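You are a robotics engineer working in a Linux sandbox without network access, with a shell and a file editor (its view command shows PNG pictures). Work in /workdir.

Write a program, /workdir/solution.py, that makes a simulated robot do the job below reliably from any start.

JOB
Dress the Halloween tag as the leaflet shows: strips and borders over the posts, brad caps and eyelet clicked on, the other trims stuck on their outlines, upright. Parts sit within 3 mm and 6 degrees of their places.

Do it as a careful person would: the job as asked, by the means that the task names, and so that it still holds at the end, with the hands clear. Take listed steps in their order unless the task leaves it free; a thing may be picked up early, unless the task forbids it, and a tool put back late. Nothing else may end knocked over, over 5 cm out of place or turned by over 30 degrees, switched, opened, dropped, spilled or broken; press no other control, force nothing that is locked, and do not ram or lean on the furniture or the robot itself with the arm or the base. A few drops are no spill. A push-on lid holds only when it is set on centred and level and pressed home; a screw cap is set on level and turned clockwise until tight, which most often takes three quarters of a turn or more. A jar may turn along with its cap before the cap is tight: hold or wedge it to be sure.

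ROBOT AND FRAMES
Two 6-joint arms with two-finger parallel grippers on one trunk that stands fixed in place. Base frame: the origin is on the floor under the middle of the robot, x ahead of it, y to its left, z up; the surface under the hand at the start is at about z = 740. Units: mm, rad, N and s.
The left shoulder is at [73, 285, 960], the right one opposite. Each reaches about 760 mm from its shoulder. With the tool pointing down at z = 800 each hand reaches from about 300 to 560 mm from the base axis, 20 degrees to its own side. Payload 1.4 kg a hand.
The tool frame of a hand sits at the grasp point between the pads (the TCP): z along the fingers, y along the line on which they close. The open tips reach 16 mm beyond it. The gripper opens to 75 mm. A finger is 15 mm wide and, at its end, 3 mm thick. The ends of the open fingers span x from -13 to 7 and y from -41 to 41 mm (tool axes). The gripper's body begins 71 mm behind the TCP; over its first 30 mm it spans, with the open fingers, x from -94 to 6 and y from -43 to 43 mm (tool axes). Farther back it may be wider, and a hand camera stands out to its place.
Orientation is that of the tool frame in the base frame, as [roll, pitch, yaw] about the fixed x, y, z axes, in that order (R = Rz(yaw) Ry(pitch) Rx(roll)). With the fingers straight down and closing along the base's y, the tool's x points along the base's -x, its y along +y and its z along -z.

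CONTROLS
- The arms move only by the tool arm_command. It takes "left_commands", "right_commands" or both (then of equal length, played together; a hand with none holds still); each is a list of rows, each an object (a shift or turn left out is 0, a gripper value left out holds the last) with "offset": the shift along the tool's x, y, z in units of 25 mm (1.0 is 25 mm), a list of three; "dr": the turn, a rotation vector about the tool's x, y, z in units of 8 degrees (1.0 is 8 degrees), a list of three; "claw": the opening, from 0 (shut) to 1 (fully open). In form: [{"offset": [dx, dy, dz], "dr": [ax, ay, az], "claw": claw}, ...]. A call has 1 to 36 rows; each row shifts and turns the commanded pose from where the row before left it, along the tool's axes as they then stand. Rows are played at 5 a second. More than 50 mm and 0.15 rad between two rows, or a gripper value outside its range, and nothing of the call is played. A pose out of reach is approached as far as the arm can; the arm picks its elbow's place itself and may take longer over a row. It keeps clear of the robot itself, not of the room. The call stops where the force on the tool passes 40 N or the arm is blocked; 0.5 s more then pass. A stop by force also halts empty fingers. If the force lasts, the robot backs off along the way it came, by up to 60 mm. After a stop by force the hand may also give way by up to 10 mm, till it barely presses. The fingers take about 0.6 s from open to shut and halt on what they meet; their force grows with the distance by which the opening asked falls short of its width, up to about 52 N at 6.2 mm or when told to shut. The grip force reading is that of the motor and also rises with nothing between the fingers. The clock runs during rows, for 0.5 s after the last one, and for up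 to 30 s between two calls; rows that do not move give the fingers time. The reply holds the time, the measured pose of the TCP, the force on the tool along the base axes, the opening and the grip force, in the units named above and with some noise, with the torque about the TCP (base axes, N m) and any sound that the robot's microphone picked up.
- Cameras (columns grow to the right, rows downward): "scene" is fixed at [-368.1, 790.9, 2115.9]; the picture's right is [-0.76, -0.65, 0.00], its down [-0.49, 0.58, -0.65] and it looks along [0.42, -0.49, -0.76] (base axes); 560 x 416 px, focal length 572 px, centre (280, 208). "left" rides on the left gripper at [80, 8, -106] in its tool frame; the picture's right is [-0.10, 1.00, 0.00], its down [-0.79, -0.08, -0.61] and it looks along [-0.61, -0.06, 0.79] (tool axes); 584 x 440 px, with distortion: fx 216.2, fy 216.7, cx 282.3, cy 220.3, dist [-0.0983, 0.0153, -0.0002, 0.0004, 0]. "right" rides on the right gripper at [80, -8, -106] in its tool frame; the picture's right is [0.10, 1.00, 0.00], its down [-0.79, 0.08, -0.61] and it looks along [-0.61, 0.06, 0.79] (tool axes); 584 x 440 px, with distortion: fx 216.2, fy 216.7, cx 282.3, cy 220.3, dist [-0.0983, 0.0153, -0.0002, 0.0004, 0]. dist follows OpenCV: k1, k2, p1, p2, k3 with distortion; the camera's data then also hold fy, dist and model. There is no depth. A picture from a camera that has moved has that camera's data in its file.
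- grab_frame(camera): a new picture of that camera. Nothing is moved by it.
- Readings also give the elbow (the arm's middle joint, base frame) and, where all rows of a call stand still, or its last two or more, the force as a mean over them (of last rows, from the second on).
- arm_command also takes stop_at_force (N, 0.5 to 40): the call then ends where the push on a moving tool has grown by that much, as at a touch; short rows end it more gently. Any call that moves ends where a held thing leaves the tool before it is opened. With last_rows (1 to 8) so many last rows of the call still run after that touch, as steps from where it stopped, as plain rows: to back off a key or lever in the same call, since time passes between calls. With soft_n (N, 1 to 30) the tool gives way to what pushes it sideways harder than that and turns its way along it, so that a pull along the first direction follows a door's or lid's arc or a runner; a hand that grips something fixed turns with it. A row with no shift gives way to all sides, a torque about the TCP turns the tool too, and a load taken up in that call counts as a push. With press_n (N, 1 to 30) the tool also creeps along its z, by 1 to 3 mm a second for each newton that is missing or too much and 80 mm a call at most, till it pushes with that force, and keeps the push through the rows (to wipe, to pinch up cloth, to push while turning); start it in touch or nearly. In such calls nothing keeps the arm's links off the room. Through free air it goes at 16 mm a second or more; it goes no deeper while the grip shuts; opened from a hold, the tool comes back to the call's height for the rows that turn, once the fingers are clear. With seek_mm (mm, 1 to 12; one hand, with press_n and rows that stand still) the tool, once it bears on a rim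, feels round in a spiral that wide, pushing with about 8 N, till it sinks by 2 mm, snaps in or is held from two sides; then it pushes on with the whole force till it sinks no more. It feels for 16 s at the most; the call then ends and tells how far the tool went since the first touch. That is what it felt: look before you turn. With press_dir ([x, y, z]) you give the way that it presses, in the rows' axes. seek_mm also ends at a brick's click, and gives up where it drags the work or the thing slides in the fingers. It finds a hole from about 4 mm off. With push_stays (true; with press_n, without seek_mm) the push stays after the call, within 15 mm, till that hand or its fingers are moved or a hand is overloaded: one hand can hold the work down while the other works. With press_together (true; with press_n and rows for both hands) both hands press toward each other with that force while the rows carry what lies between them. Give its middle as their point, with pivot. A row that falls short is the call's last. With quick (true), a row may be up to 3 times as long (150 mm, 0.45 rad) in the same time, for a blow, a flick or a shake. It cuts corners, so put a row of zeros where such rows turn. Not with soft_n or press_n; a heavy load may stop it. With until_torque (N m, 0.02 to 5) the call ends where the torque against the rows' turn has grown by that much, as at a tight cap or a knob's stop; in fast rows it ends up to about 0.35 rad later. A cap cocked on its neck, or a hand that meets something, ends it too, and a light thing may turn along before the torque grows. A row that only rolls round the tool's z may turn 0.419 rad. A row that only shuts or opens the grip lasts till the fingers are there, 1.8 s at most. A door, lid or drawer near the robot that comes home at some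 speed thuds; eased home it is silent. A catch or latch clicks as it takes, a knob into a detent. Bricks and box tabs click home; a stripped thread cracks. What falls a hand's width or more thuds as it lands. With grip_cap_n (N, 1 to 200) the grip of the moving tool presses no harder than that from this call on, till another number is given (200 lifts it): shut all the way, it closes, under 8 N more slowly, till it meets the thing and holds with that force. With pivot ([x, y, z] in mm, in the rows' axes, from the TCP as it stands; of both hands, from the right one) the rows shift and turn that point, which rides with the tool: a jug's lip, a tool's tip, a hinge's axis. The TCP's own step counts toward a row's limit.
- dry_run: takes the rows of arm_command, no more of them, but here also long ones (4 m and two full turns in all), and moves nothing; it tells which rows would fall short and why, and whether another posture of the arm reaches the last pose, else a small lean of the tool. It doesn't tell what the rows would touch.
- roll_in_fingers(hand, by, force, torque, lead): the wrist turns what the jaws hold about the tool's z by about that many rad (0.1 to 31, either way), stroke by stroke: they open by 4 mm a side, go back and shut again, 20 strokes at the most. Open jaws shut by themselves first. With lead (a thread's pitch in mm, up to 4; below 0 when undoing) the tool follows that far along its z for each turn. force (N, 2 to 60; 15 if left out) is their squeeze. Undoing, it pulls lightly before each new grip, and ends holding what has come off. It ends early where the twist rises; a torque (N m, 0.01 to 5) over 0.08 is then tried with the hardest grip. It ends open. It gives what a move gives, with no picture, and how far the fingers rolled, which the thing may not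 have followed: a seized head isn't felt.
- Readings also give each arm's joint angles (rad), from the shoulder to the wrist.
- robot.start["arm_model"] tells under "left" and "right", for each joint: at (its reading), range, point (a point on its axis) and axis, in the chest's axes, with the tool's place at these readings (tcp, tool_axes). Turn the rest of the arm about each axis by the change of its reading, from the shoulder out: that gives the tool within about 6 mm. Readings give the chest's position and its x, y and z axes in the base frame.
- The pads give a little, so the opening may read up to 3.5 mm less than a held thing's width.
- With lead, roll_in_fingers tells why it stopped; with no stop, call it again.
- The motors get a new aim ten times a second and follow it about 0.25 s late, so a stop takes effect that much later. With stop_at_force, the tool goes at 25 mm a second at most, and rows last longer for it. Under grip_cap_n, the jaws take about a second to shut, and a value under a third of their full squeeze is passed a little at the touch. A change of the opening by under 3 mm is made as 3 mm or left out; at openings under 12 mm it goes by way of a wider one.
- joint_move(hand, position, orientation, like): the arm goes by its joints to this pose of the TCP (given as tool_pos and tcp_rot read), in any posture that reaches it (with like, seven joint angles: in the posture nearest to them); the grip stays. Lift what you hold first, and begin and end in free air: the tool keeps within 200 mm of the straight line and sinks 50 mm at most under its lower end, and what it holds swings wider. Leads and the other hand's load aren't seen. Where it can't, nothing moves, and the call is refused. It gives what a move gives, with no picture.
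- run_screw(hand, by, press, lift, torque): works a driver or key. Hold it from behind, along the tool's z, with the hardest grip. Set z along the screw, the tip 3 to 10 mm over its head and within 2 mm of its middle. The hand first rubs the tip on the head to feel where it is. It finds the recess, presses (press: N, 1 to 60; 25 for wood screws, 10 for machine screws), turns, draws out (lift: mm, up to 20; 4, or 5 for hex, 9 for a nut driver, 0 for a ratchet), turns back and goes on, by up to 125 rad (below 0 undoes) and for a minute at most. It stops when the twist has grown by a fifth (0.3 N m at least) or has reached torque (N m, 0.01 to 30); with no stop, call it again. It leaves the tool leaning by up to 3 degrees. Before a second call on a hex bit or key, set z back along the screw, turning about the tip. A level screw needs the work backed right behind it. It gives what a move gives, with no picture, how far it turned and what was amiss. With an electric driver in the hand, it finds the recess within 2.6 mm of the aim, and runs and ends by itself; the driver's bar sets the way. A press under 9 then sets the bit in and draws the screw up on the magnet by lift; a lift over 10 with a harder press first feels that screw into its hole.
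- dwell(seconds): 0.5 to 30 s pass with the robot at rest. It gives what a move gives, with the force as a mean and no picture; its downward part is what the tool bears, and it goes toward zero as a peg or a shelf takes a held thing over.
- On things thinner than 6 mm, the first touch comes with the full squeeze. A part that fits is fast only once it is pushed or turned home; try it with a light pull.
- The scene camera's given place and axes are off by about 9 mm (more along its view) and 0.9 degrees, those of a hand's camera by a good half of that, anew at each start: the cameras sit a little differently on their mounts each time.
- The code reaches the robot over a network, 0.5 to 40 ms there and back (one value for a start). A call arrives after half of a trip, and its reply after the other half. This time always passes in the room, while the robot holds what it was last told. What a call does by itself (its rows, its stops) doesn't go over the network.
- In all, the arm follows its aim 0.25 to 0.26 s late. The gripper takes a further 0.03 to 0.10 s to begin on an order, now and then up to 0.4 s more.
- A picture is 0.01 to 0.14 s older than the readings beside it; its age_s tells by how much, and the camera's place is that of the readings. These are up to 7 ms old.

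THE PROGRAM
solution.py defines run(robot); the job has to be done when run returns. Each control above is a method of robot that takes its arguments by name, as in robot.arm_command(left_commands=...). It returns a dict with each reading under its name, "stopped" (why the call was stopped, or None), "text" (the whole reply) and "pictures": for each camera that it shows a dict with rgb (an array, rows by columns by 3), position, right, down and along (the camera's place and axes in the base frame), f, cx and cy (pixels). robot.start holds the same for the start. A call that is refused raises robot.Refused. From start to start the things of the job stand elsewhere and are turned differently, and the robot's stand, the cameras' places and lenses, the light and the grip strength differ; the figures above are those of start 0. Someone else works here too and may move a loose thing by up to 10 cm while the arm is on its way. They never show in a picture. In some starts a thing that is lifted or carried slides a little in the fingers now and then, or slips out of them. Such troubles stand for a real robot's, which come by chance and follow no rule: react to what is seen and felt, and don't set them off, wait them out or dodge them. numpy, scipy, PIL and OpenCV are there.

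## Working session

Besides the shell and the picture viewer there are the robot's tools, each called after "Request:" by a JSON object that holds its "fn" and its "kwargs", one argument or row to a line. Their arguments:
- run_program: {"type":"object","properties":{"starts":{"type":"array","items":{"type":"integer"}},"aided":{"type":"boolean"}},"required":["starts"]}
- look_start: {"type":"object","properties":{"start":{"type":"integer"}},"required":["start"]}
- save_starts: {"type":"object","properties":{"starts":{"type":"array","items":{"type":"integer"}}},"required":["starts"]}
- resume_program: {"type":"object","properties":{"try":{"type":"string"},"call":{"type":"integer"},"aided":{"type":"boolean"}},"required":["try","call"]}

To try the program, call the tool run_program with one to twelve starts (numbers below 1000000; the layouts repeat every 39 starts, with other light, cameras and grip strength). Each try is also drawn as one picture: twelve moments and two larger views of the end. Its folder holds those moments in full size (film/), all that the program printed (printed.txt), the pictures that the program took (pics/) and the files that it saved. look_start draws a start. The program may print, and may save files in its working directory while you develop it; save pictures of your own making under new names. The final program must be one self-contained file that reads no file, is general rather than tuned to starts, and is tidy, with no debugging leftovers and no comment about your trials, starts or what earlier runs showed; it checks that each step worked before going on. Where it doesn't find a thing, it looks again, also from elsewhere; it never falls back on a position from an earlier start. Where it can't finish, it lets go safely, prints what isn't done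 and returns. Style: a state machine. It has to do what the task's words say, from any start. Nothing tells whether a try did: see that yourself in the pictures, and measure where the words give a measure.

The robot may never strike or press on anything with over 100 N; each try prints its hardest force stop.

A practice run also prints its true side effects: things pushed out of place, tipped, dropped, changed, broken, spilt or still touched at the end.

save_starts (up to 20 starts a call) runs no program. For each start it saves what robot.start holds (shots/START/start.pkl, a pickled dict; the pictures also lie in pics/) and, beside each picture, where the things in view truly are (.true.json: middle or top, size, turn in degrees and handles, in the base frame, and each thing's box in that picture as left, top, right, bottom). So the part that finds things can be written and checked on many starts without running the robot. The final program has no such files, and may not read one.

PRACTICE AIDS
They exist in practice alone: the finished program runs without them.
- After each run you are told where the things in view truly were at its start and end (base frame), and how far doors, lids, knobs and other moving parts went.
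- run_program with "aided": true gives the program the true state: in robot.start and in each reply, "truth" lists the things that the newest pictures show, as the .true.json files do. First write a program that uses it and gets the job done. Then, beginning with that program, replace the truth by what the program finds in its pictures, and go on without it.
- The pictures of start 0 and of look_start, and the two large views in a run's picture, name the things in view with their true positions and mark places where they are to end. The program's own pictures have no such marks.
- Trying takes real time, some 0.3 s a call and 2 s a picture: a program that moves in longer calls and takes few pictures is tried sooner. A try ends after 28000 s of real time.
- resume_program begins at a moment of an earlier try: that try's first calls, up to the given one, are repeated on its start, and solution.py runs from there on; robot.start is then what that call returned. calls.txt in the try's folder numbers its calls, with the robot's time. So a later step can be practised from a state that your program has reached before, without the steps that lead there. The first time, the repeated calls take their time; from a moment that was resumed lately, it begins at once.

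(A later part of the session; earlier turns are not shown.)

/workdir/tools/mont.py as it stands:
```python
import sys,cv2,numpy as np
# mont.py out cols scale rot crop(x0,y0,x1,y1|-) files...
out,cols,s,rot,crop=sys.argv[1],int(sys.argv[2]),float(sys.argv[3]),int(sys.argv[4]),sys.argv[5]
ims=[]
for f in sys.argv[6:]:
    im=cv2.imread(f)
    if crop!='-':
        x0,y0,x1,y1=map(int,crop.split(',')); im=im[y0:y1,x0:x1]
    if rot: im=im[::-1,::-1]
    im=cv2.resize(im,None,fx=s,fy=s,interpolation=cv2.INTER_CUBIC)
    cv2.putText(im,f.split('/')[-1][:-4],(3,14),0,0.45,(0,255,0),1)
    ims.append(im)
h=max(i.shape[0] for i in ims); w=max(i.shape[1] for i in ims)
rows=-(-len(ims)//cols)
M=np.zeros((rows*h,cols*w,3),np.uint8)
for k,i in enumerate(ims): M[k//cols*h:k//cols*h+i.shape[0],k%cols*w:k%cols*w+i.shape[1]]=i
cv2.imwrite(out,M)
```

```bash
cd /workdir; mkdir -p dev; cat > dev/xlib.py <<'E'
import numpy as np, time, pickle, cv2
from scipy.spatial.transform import Rotation as Rot
np.set_printoptions(precision=2,suppress=True,linewidth=200)
def rv(v): return cv2.Rodrigues(np.asarray(v,float))[0]
def lg(R): return Rot.from_matrix(R).as_rotvec()
DOWN=np.diag([-1.,1,-1])
def pose(yaw=0,tilt=0,roll=0):
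    return rv([0,0,np.radians(yaw)])@rv([0,-np.radians(tilt),0])@rv([np.radians(roll),0,0])@DOWN
LO=np.array([-2.583,-1.536,0.035,-1.536,0.035,-2.059]); HI=np.array([3.019,2.059,3.054,1.536,3.107,2.059])
def ik(h,p,R):
    s=-1 if h=='left' else 1
    W=np.asarray(p,float)-R@[44,0,166.3]-[60,-300*s,960]
    th=np.arctan2(W[1],W[0]); Q=rv([0,0,-th])@R
    a=-np.arcsin(np.clip(Q[1,2],-1,1)); ph=np.arctan2(Q[0,2],Q[2,2]); 
    if ph<-1: ph+=2*np.pi
    b=np.arctan2(Q[1,0],Q[1,1])
    r=np.hypot(W[0],W[1])-74*np.sin(ph)-20; z=W[2]-74*np.cos(ph)
    c=(r*r+z*z-264**2-252.24**2)/(2*264*252.24)
    if abs(c)>1: return None
    e=np.arccos(c); q2=np.arctan2(r,z)-np.arctan2(252.24*np.sin(e),264+252.24*c); q4=e+0.2402
    q=np.array([s*th,q2,q4,ph-q2-q4,np.pi/2+s*a,s*b])
    return q if np.all(q>LO) and np.all(q<HI) else None
class X:
    def __init__(s,robot):
        s.r=robot; s.last=robot.start; s.log=[]; s.n=0
    def pr(s,h,r=None):
        r=r or s.last
        return np.array(r[h+'_tool_pos']),Rot.from_euler('xyz',r[h+'_tcp_rot']).as_matrix()
    def jm(s,h,p,R):
        if ik(h,p,R) is None: print('no ik',h,p); return False
        s.n+=1
        try: s.last=s.r.joint_move(hand=h,position=list(map(float,p)),orientation=list(map(float,Rot.from_matrix(R).as_euler('xyz'))))
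        except s.r.Refused as e: print('refused',h,p,e); return False
        if s.last['stopped']: print('STOP',s.last['stopped'])
        return True
    def cmd(s,h,rows,**k):
        s.n+=1
        s.last=s.r.arm_command(**{h+'_commands':rows},**k)
        if s.last['stopped']: print('STOP',s.last['stopped'])
        return s.last
    def pic(s,h,tag=''):
        s.n+=1
        g=s.r.grab_frame(camera=h)
        d=dict(g['pictures'][h]); d.update(hand=h,tag=tag,n=s.n,read={k:v for k,v in s.last.items() if k not in('pictures','text','truth','arm_model')},truth=g.get('truth'))
        s.log.append(d); return d
    def save(s): pickle.dump(s.log,open('log.pkl','wb'))
E
cat > dev/e2.py <<'E'
def run(robot):
    x=X(robot)
    x.jm('right',[250,-480,960],pose())
    h='left'
    x.jm(h,[400,-15,830],pose())
    p0,R0=x.pr(h); print('jm',p0)
    def show(t):
        p,R=x.pr(h); print(t,p-p0,np.degrees(lg(R@R0.T)),x.last[h+'_joint angles'],x.last[h+'_force'],x.last['t'])
    for i in range(3): x.cmd(h,[{'offset':[0,0,0]}]); show('zero')
    for ax in range(3):
        for sg in (1,-1):
            for i in range(6):
                o=[0,0,0]; o[ax]=sg*1.0/25
                x.cmd(h,[{'offset':o}]); show(f'ax{ax} {sg}')
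    for yaw in (0,-60,60):
        for p in ([320,-15],[400,-15],[480,-15],[320,60],[470,60],[330,215],[400,215],[470,215],[280,215],[520,215]):
            if x.jm(h,p+[815],pose(yaw)): x.pic(h,'scan')
    x.jm('left',[250,480,960],pose())
    h='right'
    x.jm(h,[300,-300,900],pose())
    for yaw in (0,-60,60):
        for p in ([270,-310],[340,-280],[420,-280],[500,-250],[420,-200],[320,-190],[330,-100],[470,-100]):
            if x.jm(h,p+[815],pose(yaw)): x.pic(h,'scan')
    x.jm(h,[350,-250,900],pose())
    for c in (1,.8,.6,.4,.2,0):
        x.cmd(h,[{'claw':c}]); x.pic(h,'claw'); print(x.last[h+'_finger_gap'])
    x.save()
E
cat dev/xlib.py dev/e2.py > solution.py
```

```text
(no output)
```

Request:
{"fn": "run_program", "kwargs": {
  "starts": [0]
}}

```text
start 0: the program ran to its end; ended at 105 s after 160 calls; force stops 0; side effects: none; picture: runs/005_start0/film.png
truly, at the start (base frame, mm): glitter strip middle [390.0, 90.0, 757.0], turned -90.0 degrees; glitter strip middle [390.0, -120.0, 757.0], turned -90.0 degrees; pumpkin border middle [490.0, 215.0, 757.0], turned -90.0 degrees; bone border middle [425.0, 215.0, 757.0], turned -90.0 degrees; cat picture middle [350.0, 215.0, 759.0], turned -90.0 degrees; poison label middle [485.0, -205.0, 760.0], turned -90.0 degrees; venom label middle [485.0, -285.0, 760.0], turned -90.0 degrees; paper rosette middle [383.0, -196.0, 755.0], turned -39.0 degrees; paper rosette middle [352.0, -312.0, 755.0], turned -60.0 degrees; paper rosette middle [395.0, -284.0, 755.0], turned -72.0 degrees; chipboard bat middle [266.0, 215.0, 760.0], turned -90.0 degrees; brad cap middle [284.0, -222.0, 754.0], turned 178.0 degrees; brad cap middle [287.0, -164.0, 754.0], turned 36.0 degrees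; brad cap middle [333.0, -174.0, 754.0], turned 35.0 degrees; brad cap middle [313.0, -414.0, 746.0], turned 134.0 degrees; tufted eyelet middle [256.0, -314.0, 757.0], turned -168.0 degrees
truly, at the end (base frame, mm): glitter strip middle [390.0, 90.0, 757.0], turned -90.0 degrees; glitter strip middle [390.0, -120.0, 757.0], turned -90.0 degrees; pumpkin border middle [490.0, 215.0, 757.0], turned -90.0 degrees; bone border middle [425.0, 215.0, 757.0], turned -90.0 degrees; cat picture middle [350.0, 215.0, 759.0], turned -90.0 degrees; poison label middle [485.0, -205.0, 760.0], turned -90.0 degrees; venom label middle [485.0, -285.0, 760.0], turned -90.0 degrees; paper rosette middle [383.0, -196.0, 755.0], turned -39.0 degrees; paper rosette middle [352.0, -312.0, 755.0], turned -60.0 degrees; paper rosette middle [395.0, -284.0, 755.0], turned -72.0 degrees; chipboard bat middle [266.0, 215.0, 760.0], turned -90.0 degrees; brad cap middle [284.0, -222.0, 754.0], turned 178.0 degrees; brad cap middle [287.0, -164.0, 754.0], turned 36.0 degrees; brad cap middle [333.0, -174.0, 754.0], turned 35.0 degrees; brad cap middle [313.0, -414.0, 746.0], turned 134.0 degrees; tufted eyelet middle [256.0, -314.0, 757.0], turned -168.0 degrees
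4, 0.689] [1.5, -1.7, -0.3] 15.8
ax1 1 [ 0.1  3.3 -2.4] [ 0.17  0.29 -0.06] [0.682, 1.018, 0.0, 0.915, 1.215, 1.574, 0.688] [0.9, -1.6, 0.1] 16.5
ax1 1 [-0.5  4.  -3.7] [ 0.28  0.4  -0.06] [0.682, 1.018, 0.0, 0.922, 1.213, 1.574, 0.688] [1.1, -1.2, -0.1] 17.2
ax1 1 [-0.8  5.7 -5.1] [ 0.4   0.52 -0.06] [0.681, 1.016, 0.0, 0.93, 1.208, 1.574, 0.686] [1.6, -1.8, -0.4] 18.0
ax1 -1 [-1.3  5.8 -4.9] [ 0.51  0.69 -0.12] [0.681, 1.016, 0.0, 0.929, 1.211, 1.574, 0.686] [-2.5, 2.0, -0.3] 18.7
ax1 -1 [-1.1  5.4 -4.7] [ 0.4   0.63 -0.12] [0.681, 1.016, 0.0, 0.93, 1.21, 1.574, 0.686] [0.6, -1.0, 0.5] 19.5
ax1 -1 [-0.5  4.2 -3.1] [ 0.28  0.4  -0.17] [0.682, 1.016, 0.0, 0.923, 1.213, 1.574, 0.686] [0.3, 0.3, -0.3] 20.2
ax1 -1 [ 0.3  3.8 -2.6] [ 0.17  0.29 -0.17] [0.682, 1.018, 0.0, 0.918, 1.213, 1.574, 0.686] [-2.7, 2.9, -1.2] 21.0
ax1 -1 [ 0.3  3.  -1.9] [ 0.11  0.23 -0.17] [0.682, 1.016, 0.0, 0.916, 1.213, 1.574, 0.686] [-1.1, 0.3, 0.3] 21.8
ax1 -1 [ 0.1  2.6 -1.3] [ 0.11  0.12 -0.29] [0.684, 1.016, 0.0, 0.915, 1.215, 1.574, 0.686] [-2.4, 1.8, -0.5] 22.5
ax2 1 [ 0.3  2.2 -1.2] [-0.    0.11 -0.29] [0.684, 1.016, 0.0, 0.913, 1.213, 1.574, 0.686] [-1.8, 0.8, 0.8] 23.2
ax2 1 [ 1.6  2.  -0.6] [-0.11 -0.12 -0.17] [0.682, 1.016, 0.0, 0.911, 1.213, 1.574, 0.686] [0.2, -0.8, 0.1] 24.1
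ax2 1 [ 1.3  1.7 -0.8] [-0.11 -0.12 -0.17] [0.684, 1.018, 0.0, 0.911, 1.213, 1.574, 0.686] [-0.6, 0.5, -0.3] 24.8
ax2 1 [ 1.5  1.3 -1.1] [-0.24 -0.17 -0.29] [0.684, 1.018, 0.0, 0.911, 1.211, 1.574, 0.686] [-2.0, 0.9, -0.3] 25.6
ax2 1 [ 1.5  0.9 -1.1] [-0.24 -0.17 -0.29] [0.684, 1.018, 0.0, 0.911, 1.21, 1.574, 0.686] [-0.5, 0.4, -0.2] 26.3
ax2 1 [ 2.2  0.  -2. ] [-0.41 -0.4  -0.29] [0.686, 1.018, 0.0, 0.913, 1.203, 1.574, 0.688] [-1.3, 1.5, 0.4] 27.0
ax2 -1 [ 2.2  0.3 -1.5] [-0.3  -0.4  -0.29] [0.686, 1.016, 0.0, 0.913, 1.204, 1.574, 0.686] [0.3, 0.0, 1.0] 27.8
ax2 -1 [ 2.   0.3 -1.6] [-0.3  -0.29 -0.29] [0.686, 1.018, 0.0, 0.913, 1.204, 1.574, 0.686] [-0.7, 0.5, 0.0] 28.5
ax2 -1 [ 1.8  0.5 -1.6] [-0.3  -0.29 -0.29] [0.686, 1.018, 0.0, 0.913, 1.206, 1.574, 0.686] [-2.0, 1.3, 0.0] 29.2
ax2 -1 [ 1.9  0.7 -0.1] [-0.3  -0.29 -0.29] [0.684, 1.018, 0.0, 0.908, 1.213, 1.574, 0.686] [-2.1, 1.6, -0.4] 30.0
ax2 -1 [1.6 0.6 0.1] [-0.23 -0.23 -0.29] [0.686, 1.018, 0.0, 0.908, 1.213, 1.574, 0.686] [-1.2, -0.1, 0.9] 30.7
ax2 -1 [2.2 0.4 2.4] [-0.3  -0.29 -0.29] [0.684, 1.018, 0.0, 0.897, 1.222, 1.574, 0.686] [-1.8, 1.6, 0.6] 31.5
no ik left [480, -15, 815]
no ik left [480, -15, 815]
75.0
60.0
45.0
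30.0
15.0
0.0
```

```bash
cd /workdir; head -22 runs/005_start0/printed.txt; P=runs/005_start0/pics; ls $P/*.png | wc -l; python3 tools/mont.py tmp/a.png 3 0.9 0 0,0,584,330 $(ls $P/*_left.png | sed -n '2,13p')
```

```text
jm [399.1 -14.3 830. ]
zero [0.7 0.2 0.2] [ 0.   -0.    0.11] [0.686, 1.019, 0.0, 0.902, 1.22, 1.574, 0.695] [-1.7, 1.3, -0.3] 3.1
zero [0.7 0.2 0.2] [ 0.   -0.    0.11] [0.686, 1.019, 0.0, 0.902, 1.22, 1.574, 0.695] [-0.9, 0.9, 0.0] 3.9
zero [0.7 0.2 0.3] [ 0.   -0.    0.11] [0.686, 1.019, 0.0, 0.901, 1.22, 1.574, 0.695] [-2.1, -0.4, -0.8] 4.6
ax0 1 [ 0.5 -0.6  0.7] [-0.11 -0.06 -0.  ] [0.688, 1.019, 0.0, 0.902, 1.218, 1.574, 0.695] [1.8, -1.2, 0.9] 5.5
ax0 1 [-0.6  0.  -1.1] [-0.    0.11  0.  ] [0.689, 1.019, 0.0, 0.909, 1.216, 1.574, 0.695] [2.2, -1.5, 0.4] 6.2
ax0 1 [-0.7  0.1 -1.3] [0.11 0.12 0.  ] [0.689, 1.019, 0.0, 0.909, 1.216, 1.574, 0.695] [0.9, -0.9, 0.1] 6.9
ax0 1 [-2.5  0.3 -3.9] [ 0.23  0.35 -0.06] [0.689, 1.018, 0.0, 0.922, 1.21, 1.574, 0.696] [2.7, -3.2, -0.1] 7.7
ax0 1 [-2.8  1.1 -4.3] [ 0.28  0.4  -0.06] [0.689, 1.019, 0.0, 0.923, 1.21, 1.574, 0.696] [1.2, -1.3, -0.6] 8.4
ax0 1 [-4.2  1.5 -5.8] [ 0.51  0.63 -0.06] [0.691, 1.018, 0.0, 0.93, 1.206, 1.574, 0.696] [0.9, -0.6, -0.9] 9.1
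ax0 -1 [-4.   1.7 -6. ] [ 0.51  0.63 -0.06] [0.691, 1.018, 0.0, 0.93, 1.206, 1.574, 0.696] [1.9, -2.3, -0.5] 9.9
ax0 -1 [-4.   1.7 -6. ] [ 0.51  0.63 -0.06] [0.691, 1.018, 0.0, 0.93, 1.206, 1.574, 0.696] [1.2, -0.1, -0.9] 10.6
ax0 -1 [-3.2  1.5 -5.3] [ 0.4   0.52 -0.06] [0.689, 1.019, 0.0, 0.927, 1.21, 1.574, 0.695] [-1.1, 0.8, -0.4] 11.3
ax0 -1 [-3.1  1.4 -5.1] [ 0.4   0.52 -0.06] [0.689, 1.018, 0.0, 0.927, 1.208, 1.574, 0.695] [-0.3, 1.0, 0.5] 12.1
ax0 -1 [-0.3 -0.1 -0.8] [0. 0. 0.] [0.688, 1.019, 0.0, 0.908, 1.216, 1.574, 0.695] [-1.4, 1.1, -0.4] 12.8
ax0 -1 [ 0.5 -0.1  0.3] [-0.11 -0.12 -0.  ] [0.688, 1.019, 0.0, 0.904, 1.218, 1.574, 0.695] [-1.7, 0.8, -0.5] 13.6
ax1 1 [1.  0.4 0.3] [-0.11 -0.12 -0.  ] [0.686, 1.019, 0.0, 0.904, 1.218, 1.574, 0.693] [-1.0, 0.9, -0.5] 14.3
ax1 1 [ 1.1  0.7 -0.4] [-0.11 -0.06 -0.06] [0.686, 1.019, 0.0, 0.906, 1.216, 1.574, 0.691] [0.0, -1.0, 0.1] 15.0
ax1 1 [ 1.   1.3 -0.5] [ 0.   -0.   -0.06] [0.684, 1.018, 0.0, 0.908, 1.216, 1.574, 0.689] [1.5, -1.7, -0.3] 15.8
ax1 1 [ 0.1  3.3 -2.4] [ 0.17  0.29 -0.06] [0.682, 1.018, 0.0, 0.915, 1.215, 1.574, 0.688] [0.9, -1.6, 0.1] 16.5
ax1 1 [-0.5  4.  -3.7] [ 0.28  0.4  -0.06] [0.682, 1.018, 0.0, 0.922, 1.213, 1.574, 0.688] [1.1, -1.2, -0.1] 17.2
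ax1 1 [-0.8  5.7 -5.1] [ 0.4   0.52 -0.06] [0.681, 1.016, 0.0, 0.93, 1.208, 1.574, 0.686] [1.6, -1.8, -0.4] 18.0
61
```

View /workdir/tmp/a.png

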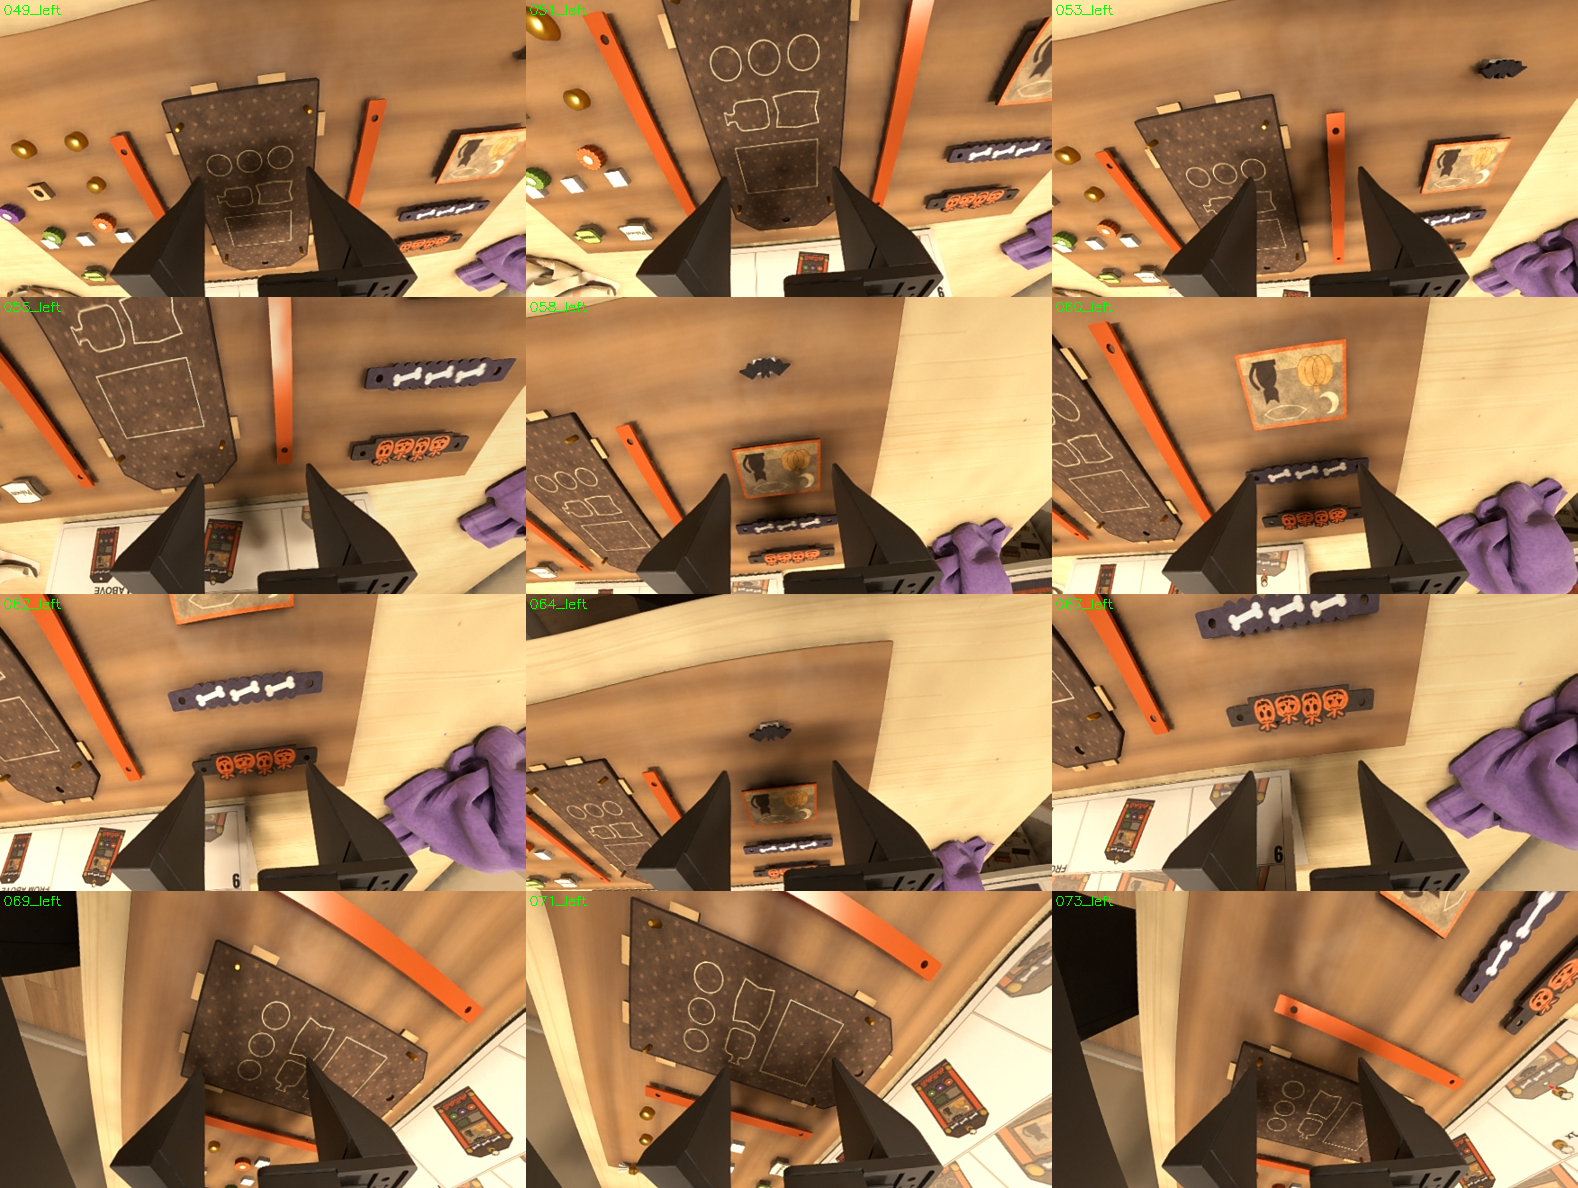

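```bash
cd /workdir; P=runs/005_start0/pics; python3 tools/mont.py tmp/a.png 3 0.9 0 0,0,584,300 $(ls $P/*_right.png | sed -n '2,6p;10,12p;18,19p;27p;31p')
```

```text
(no output)
```

View /workdir/tmp/a.png

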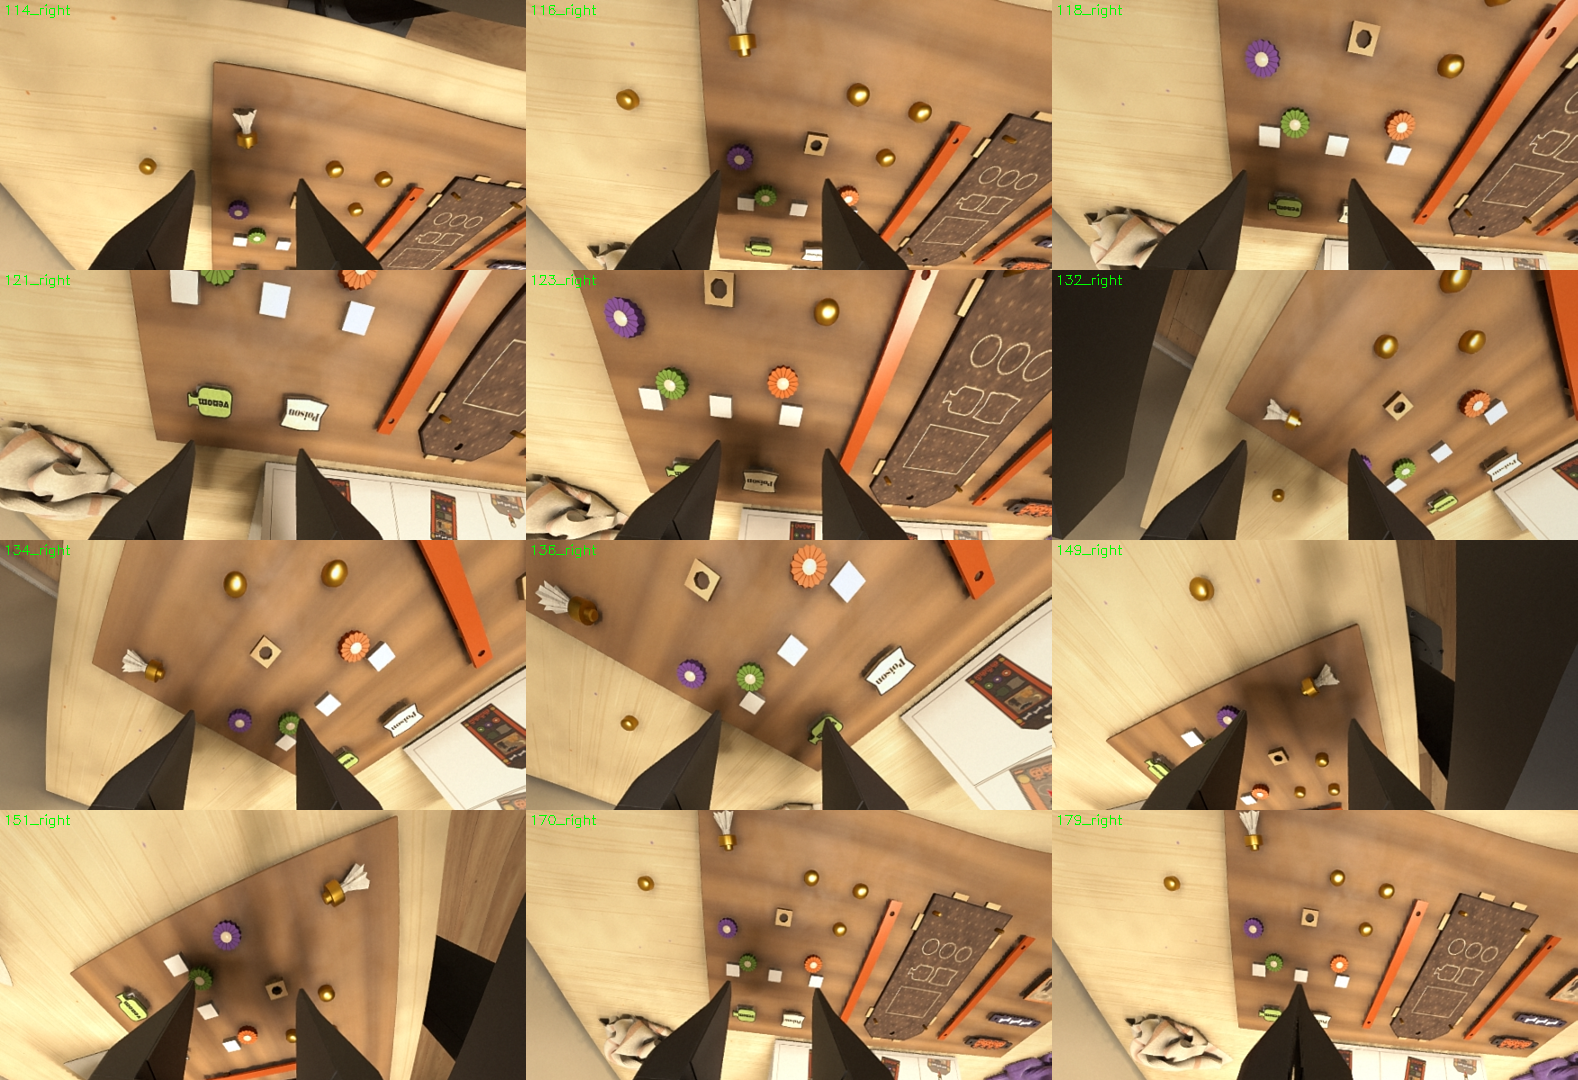

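```bash
cd /workdir; cat > tools/vis.py <<'E'
import numpy as np, cv2, pickle
from scipy.spatial.transform import Rotation as Rot
np.set_printoptions(precision=2,suppress=True,linewidth=200)
def rv(v): return cv2.Rodrigues(np.asarray(v,float))[0]
def lg(R): return Rot.from_matrix(R).as_rotvec()
def campose(d):
    R=np.array([d['right'],d['down'],d['along']]).T; U,_,V=np.linalg.svd(R); return U@V,np.array(d['position'],float)
def projc(d,Pc):
    z=np.maximum(Pc[...,2],1e-3); x=Pc[...,0]/z; y=Pc[...,1]/z; r2=np.minimum(x*x+y*y,6); k1,k2,p1,p2,k3=d['dist']
    f=1+k1*r2+k2*r2*r2
    return np.stack([d['f']*(x*f+2*p1*x*y+p2*(r2+2*x*x))+d['cx']+OFF,d['fy']*(y*f+p1*(r2+2*y*y)+2*p2*x*y)+d['cy']+OFF],-1)
OFF=-0.5
def proj(d,R,t,P): return projc(d,(np.asarray(P,float)-t)@R)
def rays(d,uv):
    K=np.array([[d['f'],0,d['cx']+OFF],[0,d['fy'],d['cy']+OFF],[0,0,1]])
    n=cv2.undistortPointsIter(np.asarray(uv,float).reshape(-1,1,2),K,np.array(d['dist'],float),None,None,(3,30,1e-9)).reshape(-1,2)
    return np.c_[n,np.ones(len(n))]
def hit(d,R,t,uv,z):
    r=rays(d,uv)@R.T; return t+r*((z-t[2])/r[:,2])[:,None]
def ortho(d,R,t,x0,x1,y0,y1,z,s,img=None):
    # rows: x from x1 down to x0; cols: y from y1 to y0
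    xs=x1-(np.arange(int((x1-x0)*s))+.5)/s; ys=y1-(np.arange(int((y1-y0)*s))+.5)/s
    P=np.stack(np.broadcast_arrays(xs[:,None],ys[None,:],z),-1)
    Pc=(P-t)@R; uv=projc(d,Pc).astype(np.float32); uv[Pc[...,2]<10]=-99
    im=cv2.remap(d['rgb'] if img is None else img,uv[...,0],uv[...,1],cv2.INTER_CUBIC)
    res=np.sqrt(np.abs(np.gradient(uv[...,0],axis=0)*np.gradient(uv[...,1],axis=1)-np.gradient(uv[...,0],axis=1)*np.gradient(uv[...,1],axis=0)))*s
    ok=(uv[...,0]>1)&(uv[...,0]<582)&(uv[...,1]>1)&(uv[...,1]<438)
    return im,uv,res*ok
def save(f,im): cv2.imwrite(f,np.clip(im,0,255).astype(np.uint8)[...,::-1] if im.ndim==3 else np.clip(im,0,255).astype(np.uint8))
E
cat > tools/ba.py <<'E'
import sys; sys.path.insert(0,'tools')
from vis import *
from scipy.optimize import least_squares
from scipy.sparse import lil_matrix
L=[d for d in pickle.load(open('runs/005_start0/log.pkl','rb')) if d['tag']=='scan']
print(len(L))
for h in ('left','right'):
    print(h,np.std([Rot.from_euler('xyz',d['read'][h+'_tcp_rot']).as_matrix().T@(d['position']-d['read'][h+'_tool_pos']) for d in L if d['hand']==h],0),np.mean([Rot.from_euler('xyz',d['read'][h+'_tcp_rot']).as_matrix().T@(d['position']-d['read'][h+'_tool_pos']) for d in L if d['hand']==h],0))
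fm={}
for h in ('left','right'):
    mx=np.max([d['rgb'].max(2) for d in L if d['hand']==h],0); md=np.median([d['rgb'].max(2) for d in L if d['hand']==h],0)
    m=(md<75).astype(np.uint8); m[265:]=1
    fm[h]=cv2.dilate(m,np.ones((9,9),np.uint8))
X0,X1,Y0,Y1,S=200,540,-440,320,2.5
sift=cv2.SIFT_create()
F=[]
for d in L:
    R,t=campose(d)
    im,uv,res=ortho(d,R,t,X0,X1,Y0,Y1,756,S)
    ok=(res>0.75)&(cv2.remap(fm[d['hand']],uv[...,0],uv[...,1],0)==0)
    ok=cv2.erode(ok.astype(np.uint8),np.ones((15,15),np.uint8))
    g=cv2.GaussianBlur(np.log(im.astype(np.float32).mean(2)+20),(0,0),1.0)
    F.append((g,ok,uv))
    d['R'],d['t']=R,t
pickle.dump((L,fm),open('tmp/ba0.pkl','wb'))
M=[]
for i in (0,1,3,10,12,30,31,33,40): 
    d=L[i]; M.append(ortho(d,d['R'],d['t'],X0,X1,Y0,Y1,756,0.7)[0])
save('tmp/a.png',np.vstack([np.hstack(M[k:k+3]) for k in (0,3,6)]))
E
python3 tools/ba.py
```

```text
52
left [0.34 0.71 0.15] [  78.99    7.94 -106.19]
right [0.36 0.39 0.2 ] [  79.2    -7.51 -106.1 ]
```

View /workdir/tmp/a.png

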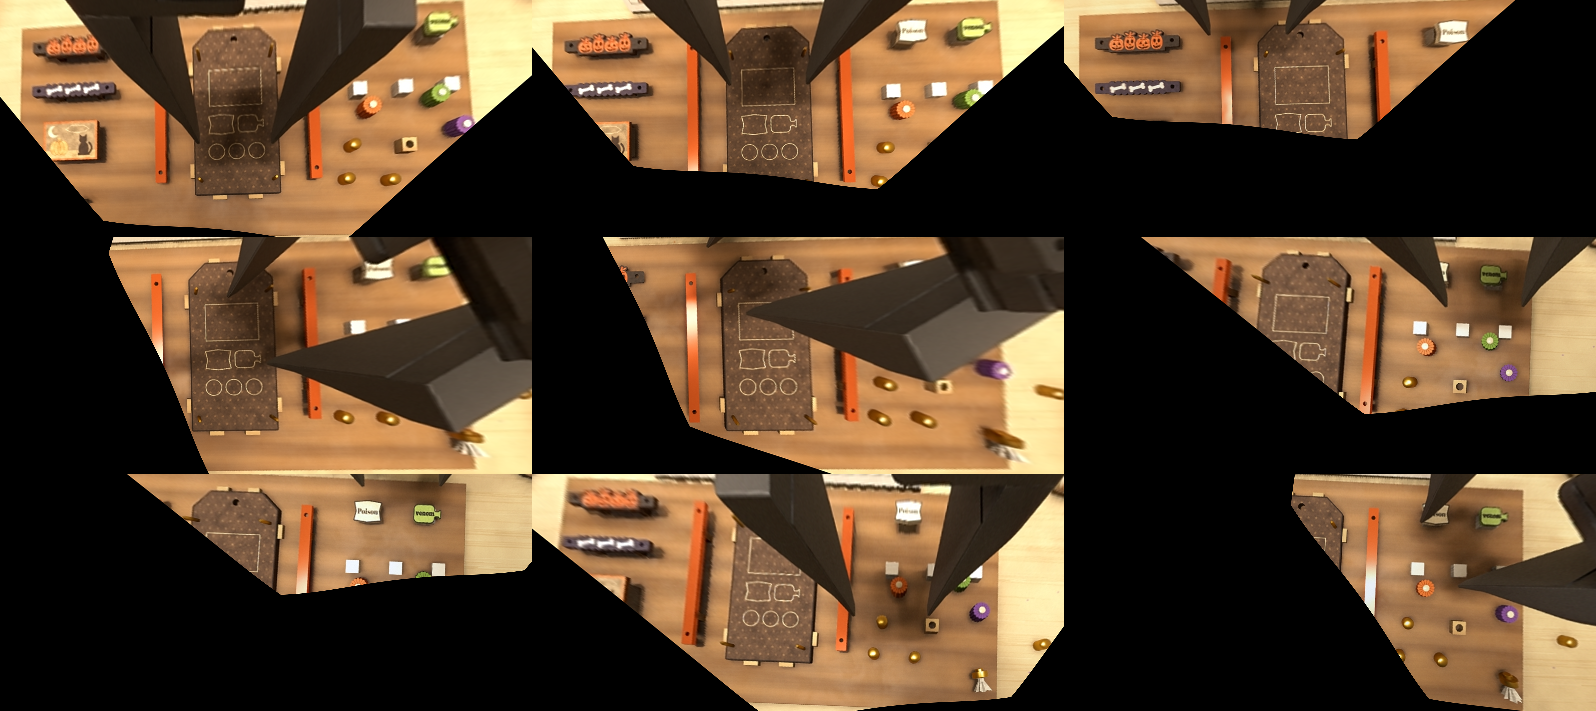

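```bash
cd /workdir; cat > tools/ba2.py <<'E'
import sys,time; sys.path.insert(0,'tools')
from vis import *
L,fm=pickle.load(open('tmp/ba0.pkl','rb'))
for d in L: d['R0'],d['t0']=d['R'].copy(),d['t'].copy(); d['g']=np.log(d['rgb'].astype(np.float32)+25)
def patch(d,P,half,s):
    im,uv,res=ortho(d,d['R'],d['t'],P[0]-half,P[0]+half,P[1]-half,P[1]+half,P[2],s,d['g'])
    return im,res.min(),cv2.remap(fm[d['hand']],uv[...,0],uv[...,1],0)
def visible(d,P,minres):
    uv=proj(d,d['R'],d['t'],P+np.array([[0,0,0],[1,0,0],[0,1,0]]))
    if ((P-d['t'])@d['R'])[2]<20 or not(8<uv[0,0]<576 and 8<uv[0,1]<260) or fm[d['hand']][int(uv[0,1]),int(uv[0,0])]: return 0
    r=np.linalg.svd(uv[1:]-uv[0])[1][-1]
    return r if r>minres else 0
def match(P,half,win,s,minres,thr):
    vs=[(visible(d,P,minres),i) for i,d in enumerate(L)]; vs=sorted([v for v in vs if v[0]],reverse=True)
    ref=None; obs=[]
    for r,i in vs:
        d=L[i]
        if ref is None:
            a,rm,m=patch(d,P,half,s)
            if rm==0 or m.any(): continue
            ref=a; obs.append((i,proj(d,d['R'],d['t'],P))); continue
        b,rm,m=patch(d,P,half+win,s)
        c=cv2.matchTemplate(b,ref,cv2.TM_CCOEFF_NORMED); y,x=np.unravel_index(c.argmax(),c.shape)
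        if c[y,x]<thr or min(y,x)==0 or y==c.shape[0]-1 or x==c.shape[1]-1: continue
        if m[y:y+len(ref),x:x+len(ref)].any(): continue
        dy=.5*(c[y-1,x]-c[y+1,x])/(c[y-1,x]-2*c[y,x]+c[y+1,x]); dx=.5*(c[y,x-1]-c[y,x+1])/(c[y,x-1]-2*c[y,x]+c[y,x+1])
        Q=P-np.array([(y+dy)/s-win,(x+dx)/s-win,0])
        obs.append((i,proj(d,d['R'],d['t'],Q)))
    return obs
def ba(P,O,sig,zprior):
    n=len(L); P=P.copy()
    for it in range(10):
        H=np.zeros((6*n+3*len(P),)*2); g=np.zeros(len(H)); E=[]
        for i,d in enumerate(L):
            ks=[k for k,o in enumerate(O) if i in o]
            s=slice(6*i,6*i+6); w=np.array([1/.05]*3+[1/8.]*3)**2*0.05
            H[s,s]+=np.diag(w); g[s]+=w*np.r_[lg(d['R0']@d['R'].T),d['t0']-d['t']]
            if not ks: continue
            X=P[ks]; u=proj(d,d['R'],d['t'],X); e=np.array([O[k][i] for k in ks])-u
            JP=np.stack([(proj(d,d['R'],d['t'],X+1e-3*a)-u)/1e-3 for a in np.eye(3)],-1)
            for k,J,ee,x in zip(ks,JP,e,X):
                v=x-d['t']; S=np.array([[0,-v[2],v[1]],[v[2],0,-v[0]],[-v[1],v[0],0]])
                Jf=np.c_[J@S,-J,J]; ix=np.r_[6*i:6*i+6,6*n+3*k:6*n+3*k+3]
                sg=sig*(3 if it<3 else 1); w=1/sg**2/(1+ee@ee/sg**2); H[np.ix_(ix,ix)]+=w*Jf.T@Jf; g[ix]+=w*Jf.T@ee; E.append(np.hypot(*ee))
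        for k in range(len(P)):
            j=6*n+3*k; H[j:j+3,j:j+3]+=np.eye(3)*1e-4; H[j+2,j+2]+=zprior; g[j+2]+=zprior*(756-P[k,2])
        dx=np.linalg.solve(H,g)
        for i,d in enumerate(L): d['R']=rv(dx[6*i:6*i+3])@d['R']; d['t']=d['t']+dx[6*i+3:6*i+6]
        P+=dx[6*n:].reshape(-1,3)
    print(len(P),len(E),np.percentile(E,[50,75,90]),flush=True)
    return P
def mosaic(s,z=756):
    acc=0;W=0
    for d in L:
        im,uv,res=ortho(d,d['R'],d['t'],200,540,-440,320,z,s)
        w=res**4*(cv2.remap(fm[d['hand']],uv[...,0],uv[...,1],0)==0); acc=acc+im*w[...,None]; W=W+w
    return acc/(W[...,None]+1e-6)
def seeds(s,dist,n,q):
    m=mosaic(s); g=np.log(m.mean(2)+25).astype(np.float32)
    c=cv2.goodFeaturesToTrack(g,n,q,dist*s,blockSize=int(4*s)|1).reshape(-1,2)
    return np.c_[540-(c[:,1]+.5)/s,320-(c[:,0]+.5)/s,np.full(len(c),756.)]
P=seeds(1,20,150,.02); P=P[P[:,0]<520]
for half,win,s,sig,zp in ((20,20,1,2,.1),(14,10,1.5,1,.02),(None,)*5,(7,4,2,.4,1e-3),(6,2,3,.25,1e-4),(5,2,3,.2,1e-4)):
    if half is None: P=seeds(2,9,420,.002); P=P[P[:,0]<520]; continue
    O=[dict(match(p,half,win,s,.5,.75)) for p in P]; k=[i for i,o in enumerate(O) if len(o)>=4]
    P=P[k]; O=[O[i] for i in k]; P=ba(P,O,sig,zp); k=np.abs(P[:,2]-752)<20; P=P[k]; O=[o for o,kk in zip(O,k) if kk]
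save('tmp/a.png',mosaic(2))
for d in L: del d['g']
pickle.dump((L,fm,P,O),open('tmp/ba1.pkl','wb'))
E
time python3 tools/ba2.py
```

```text
87 579 [0.4  0.73 1.36]
81 721 [0.17 0.31 0.57]
340 3817 [0.11 0.2  0.39]
331 4088 [0.09 0.17 0.33]
328 4285 [0.08 0.16 0.32]
real	0m36.615s
user	0m36.167s
sys	0m1.595s
```

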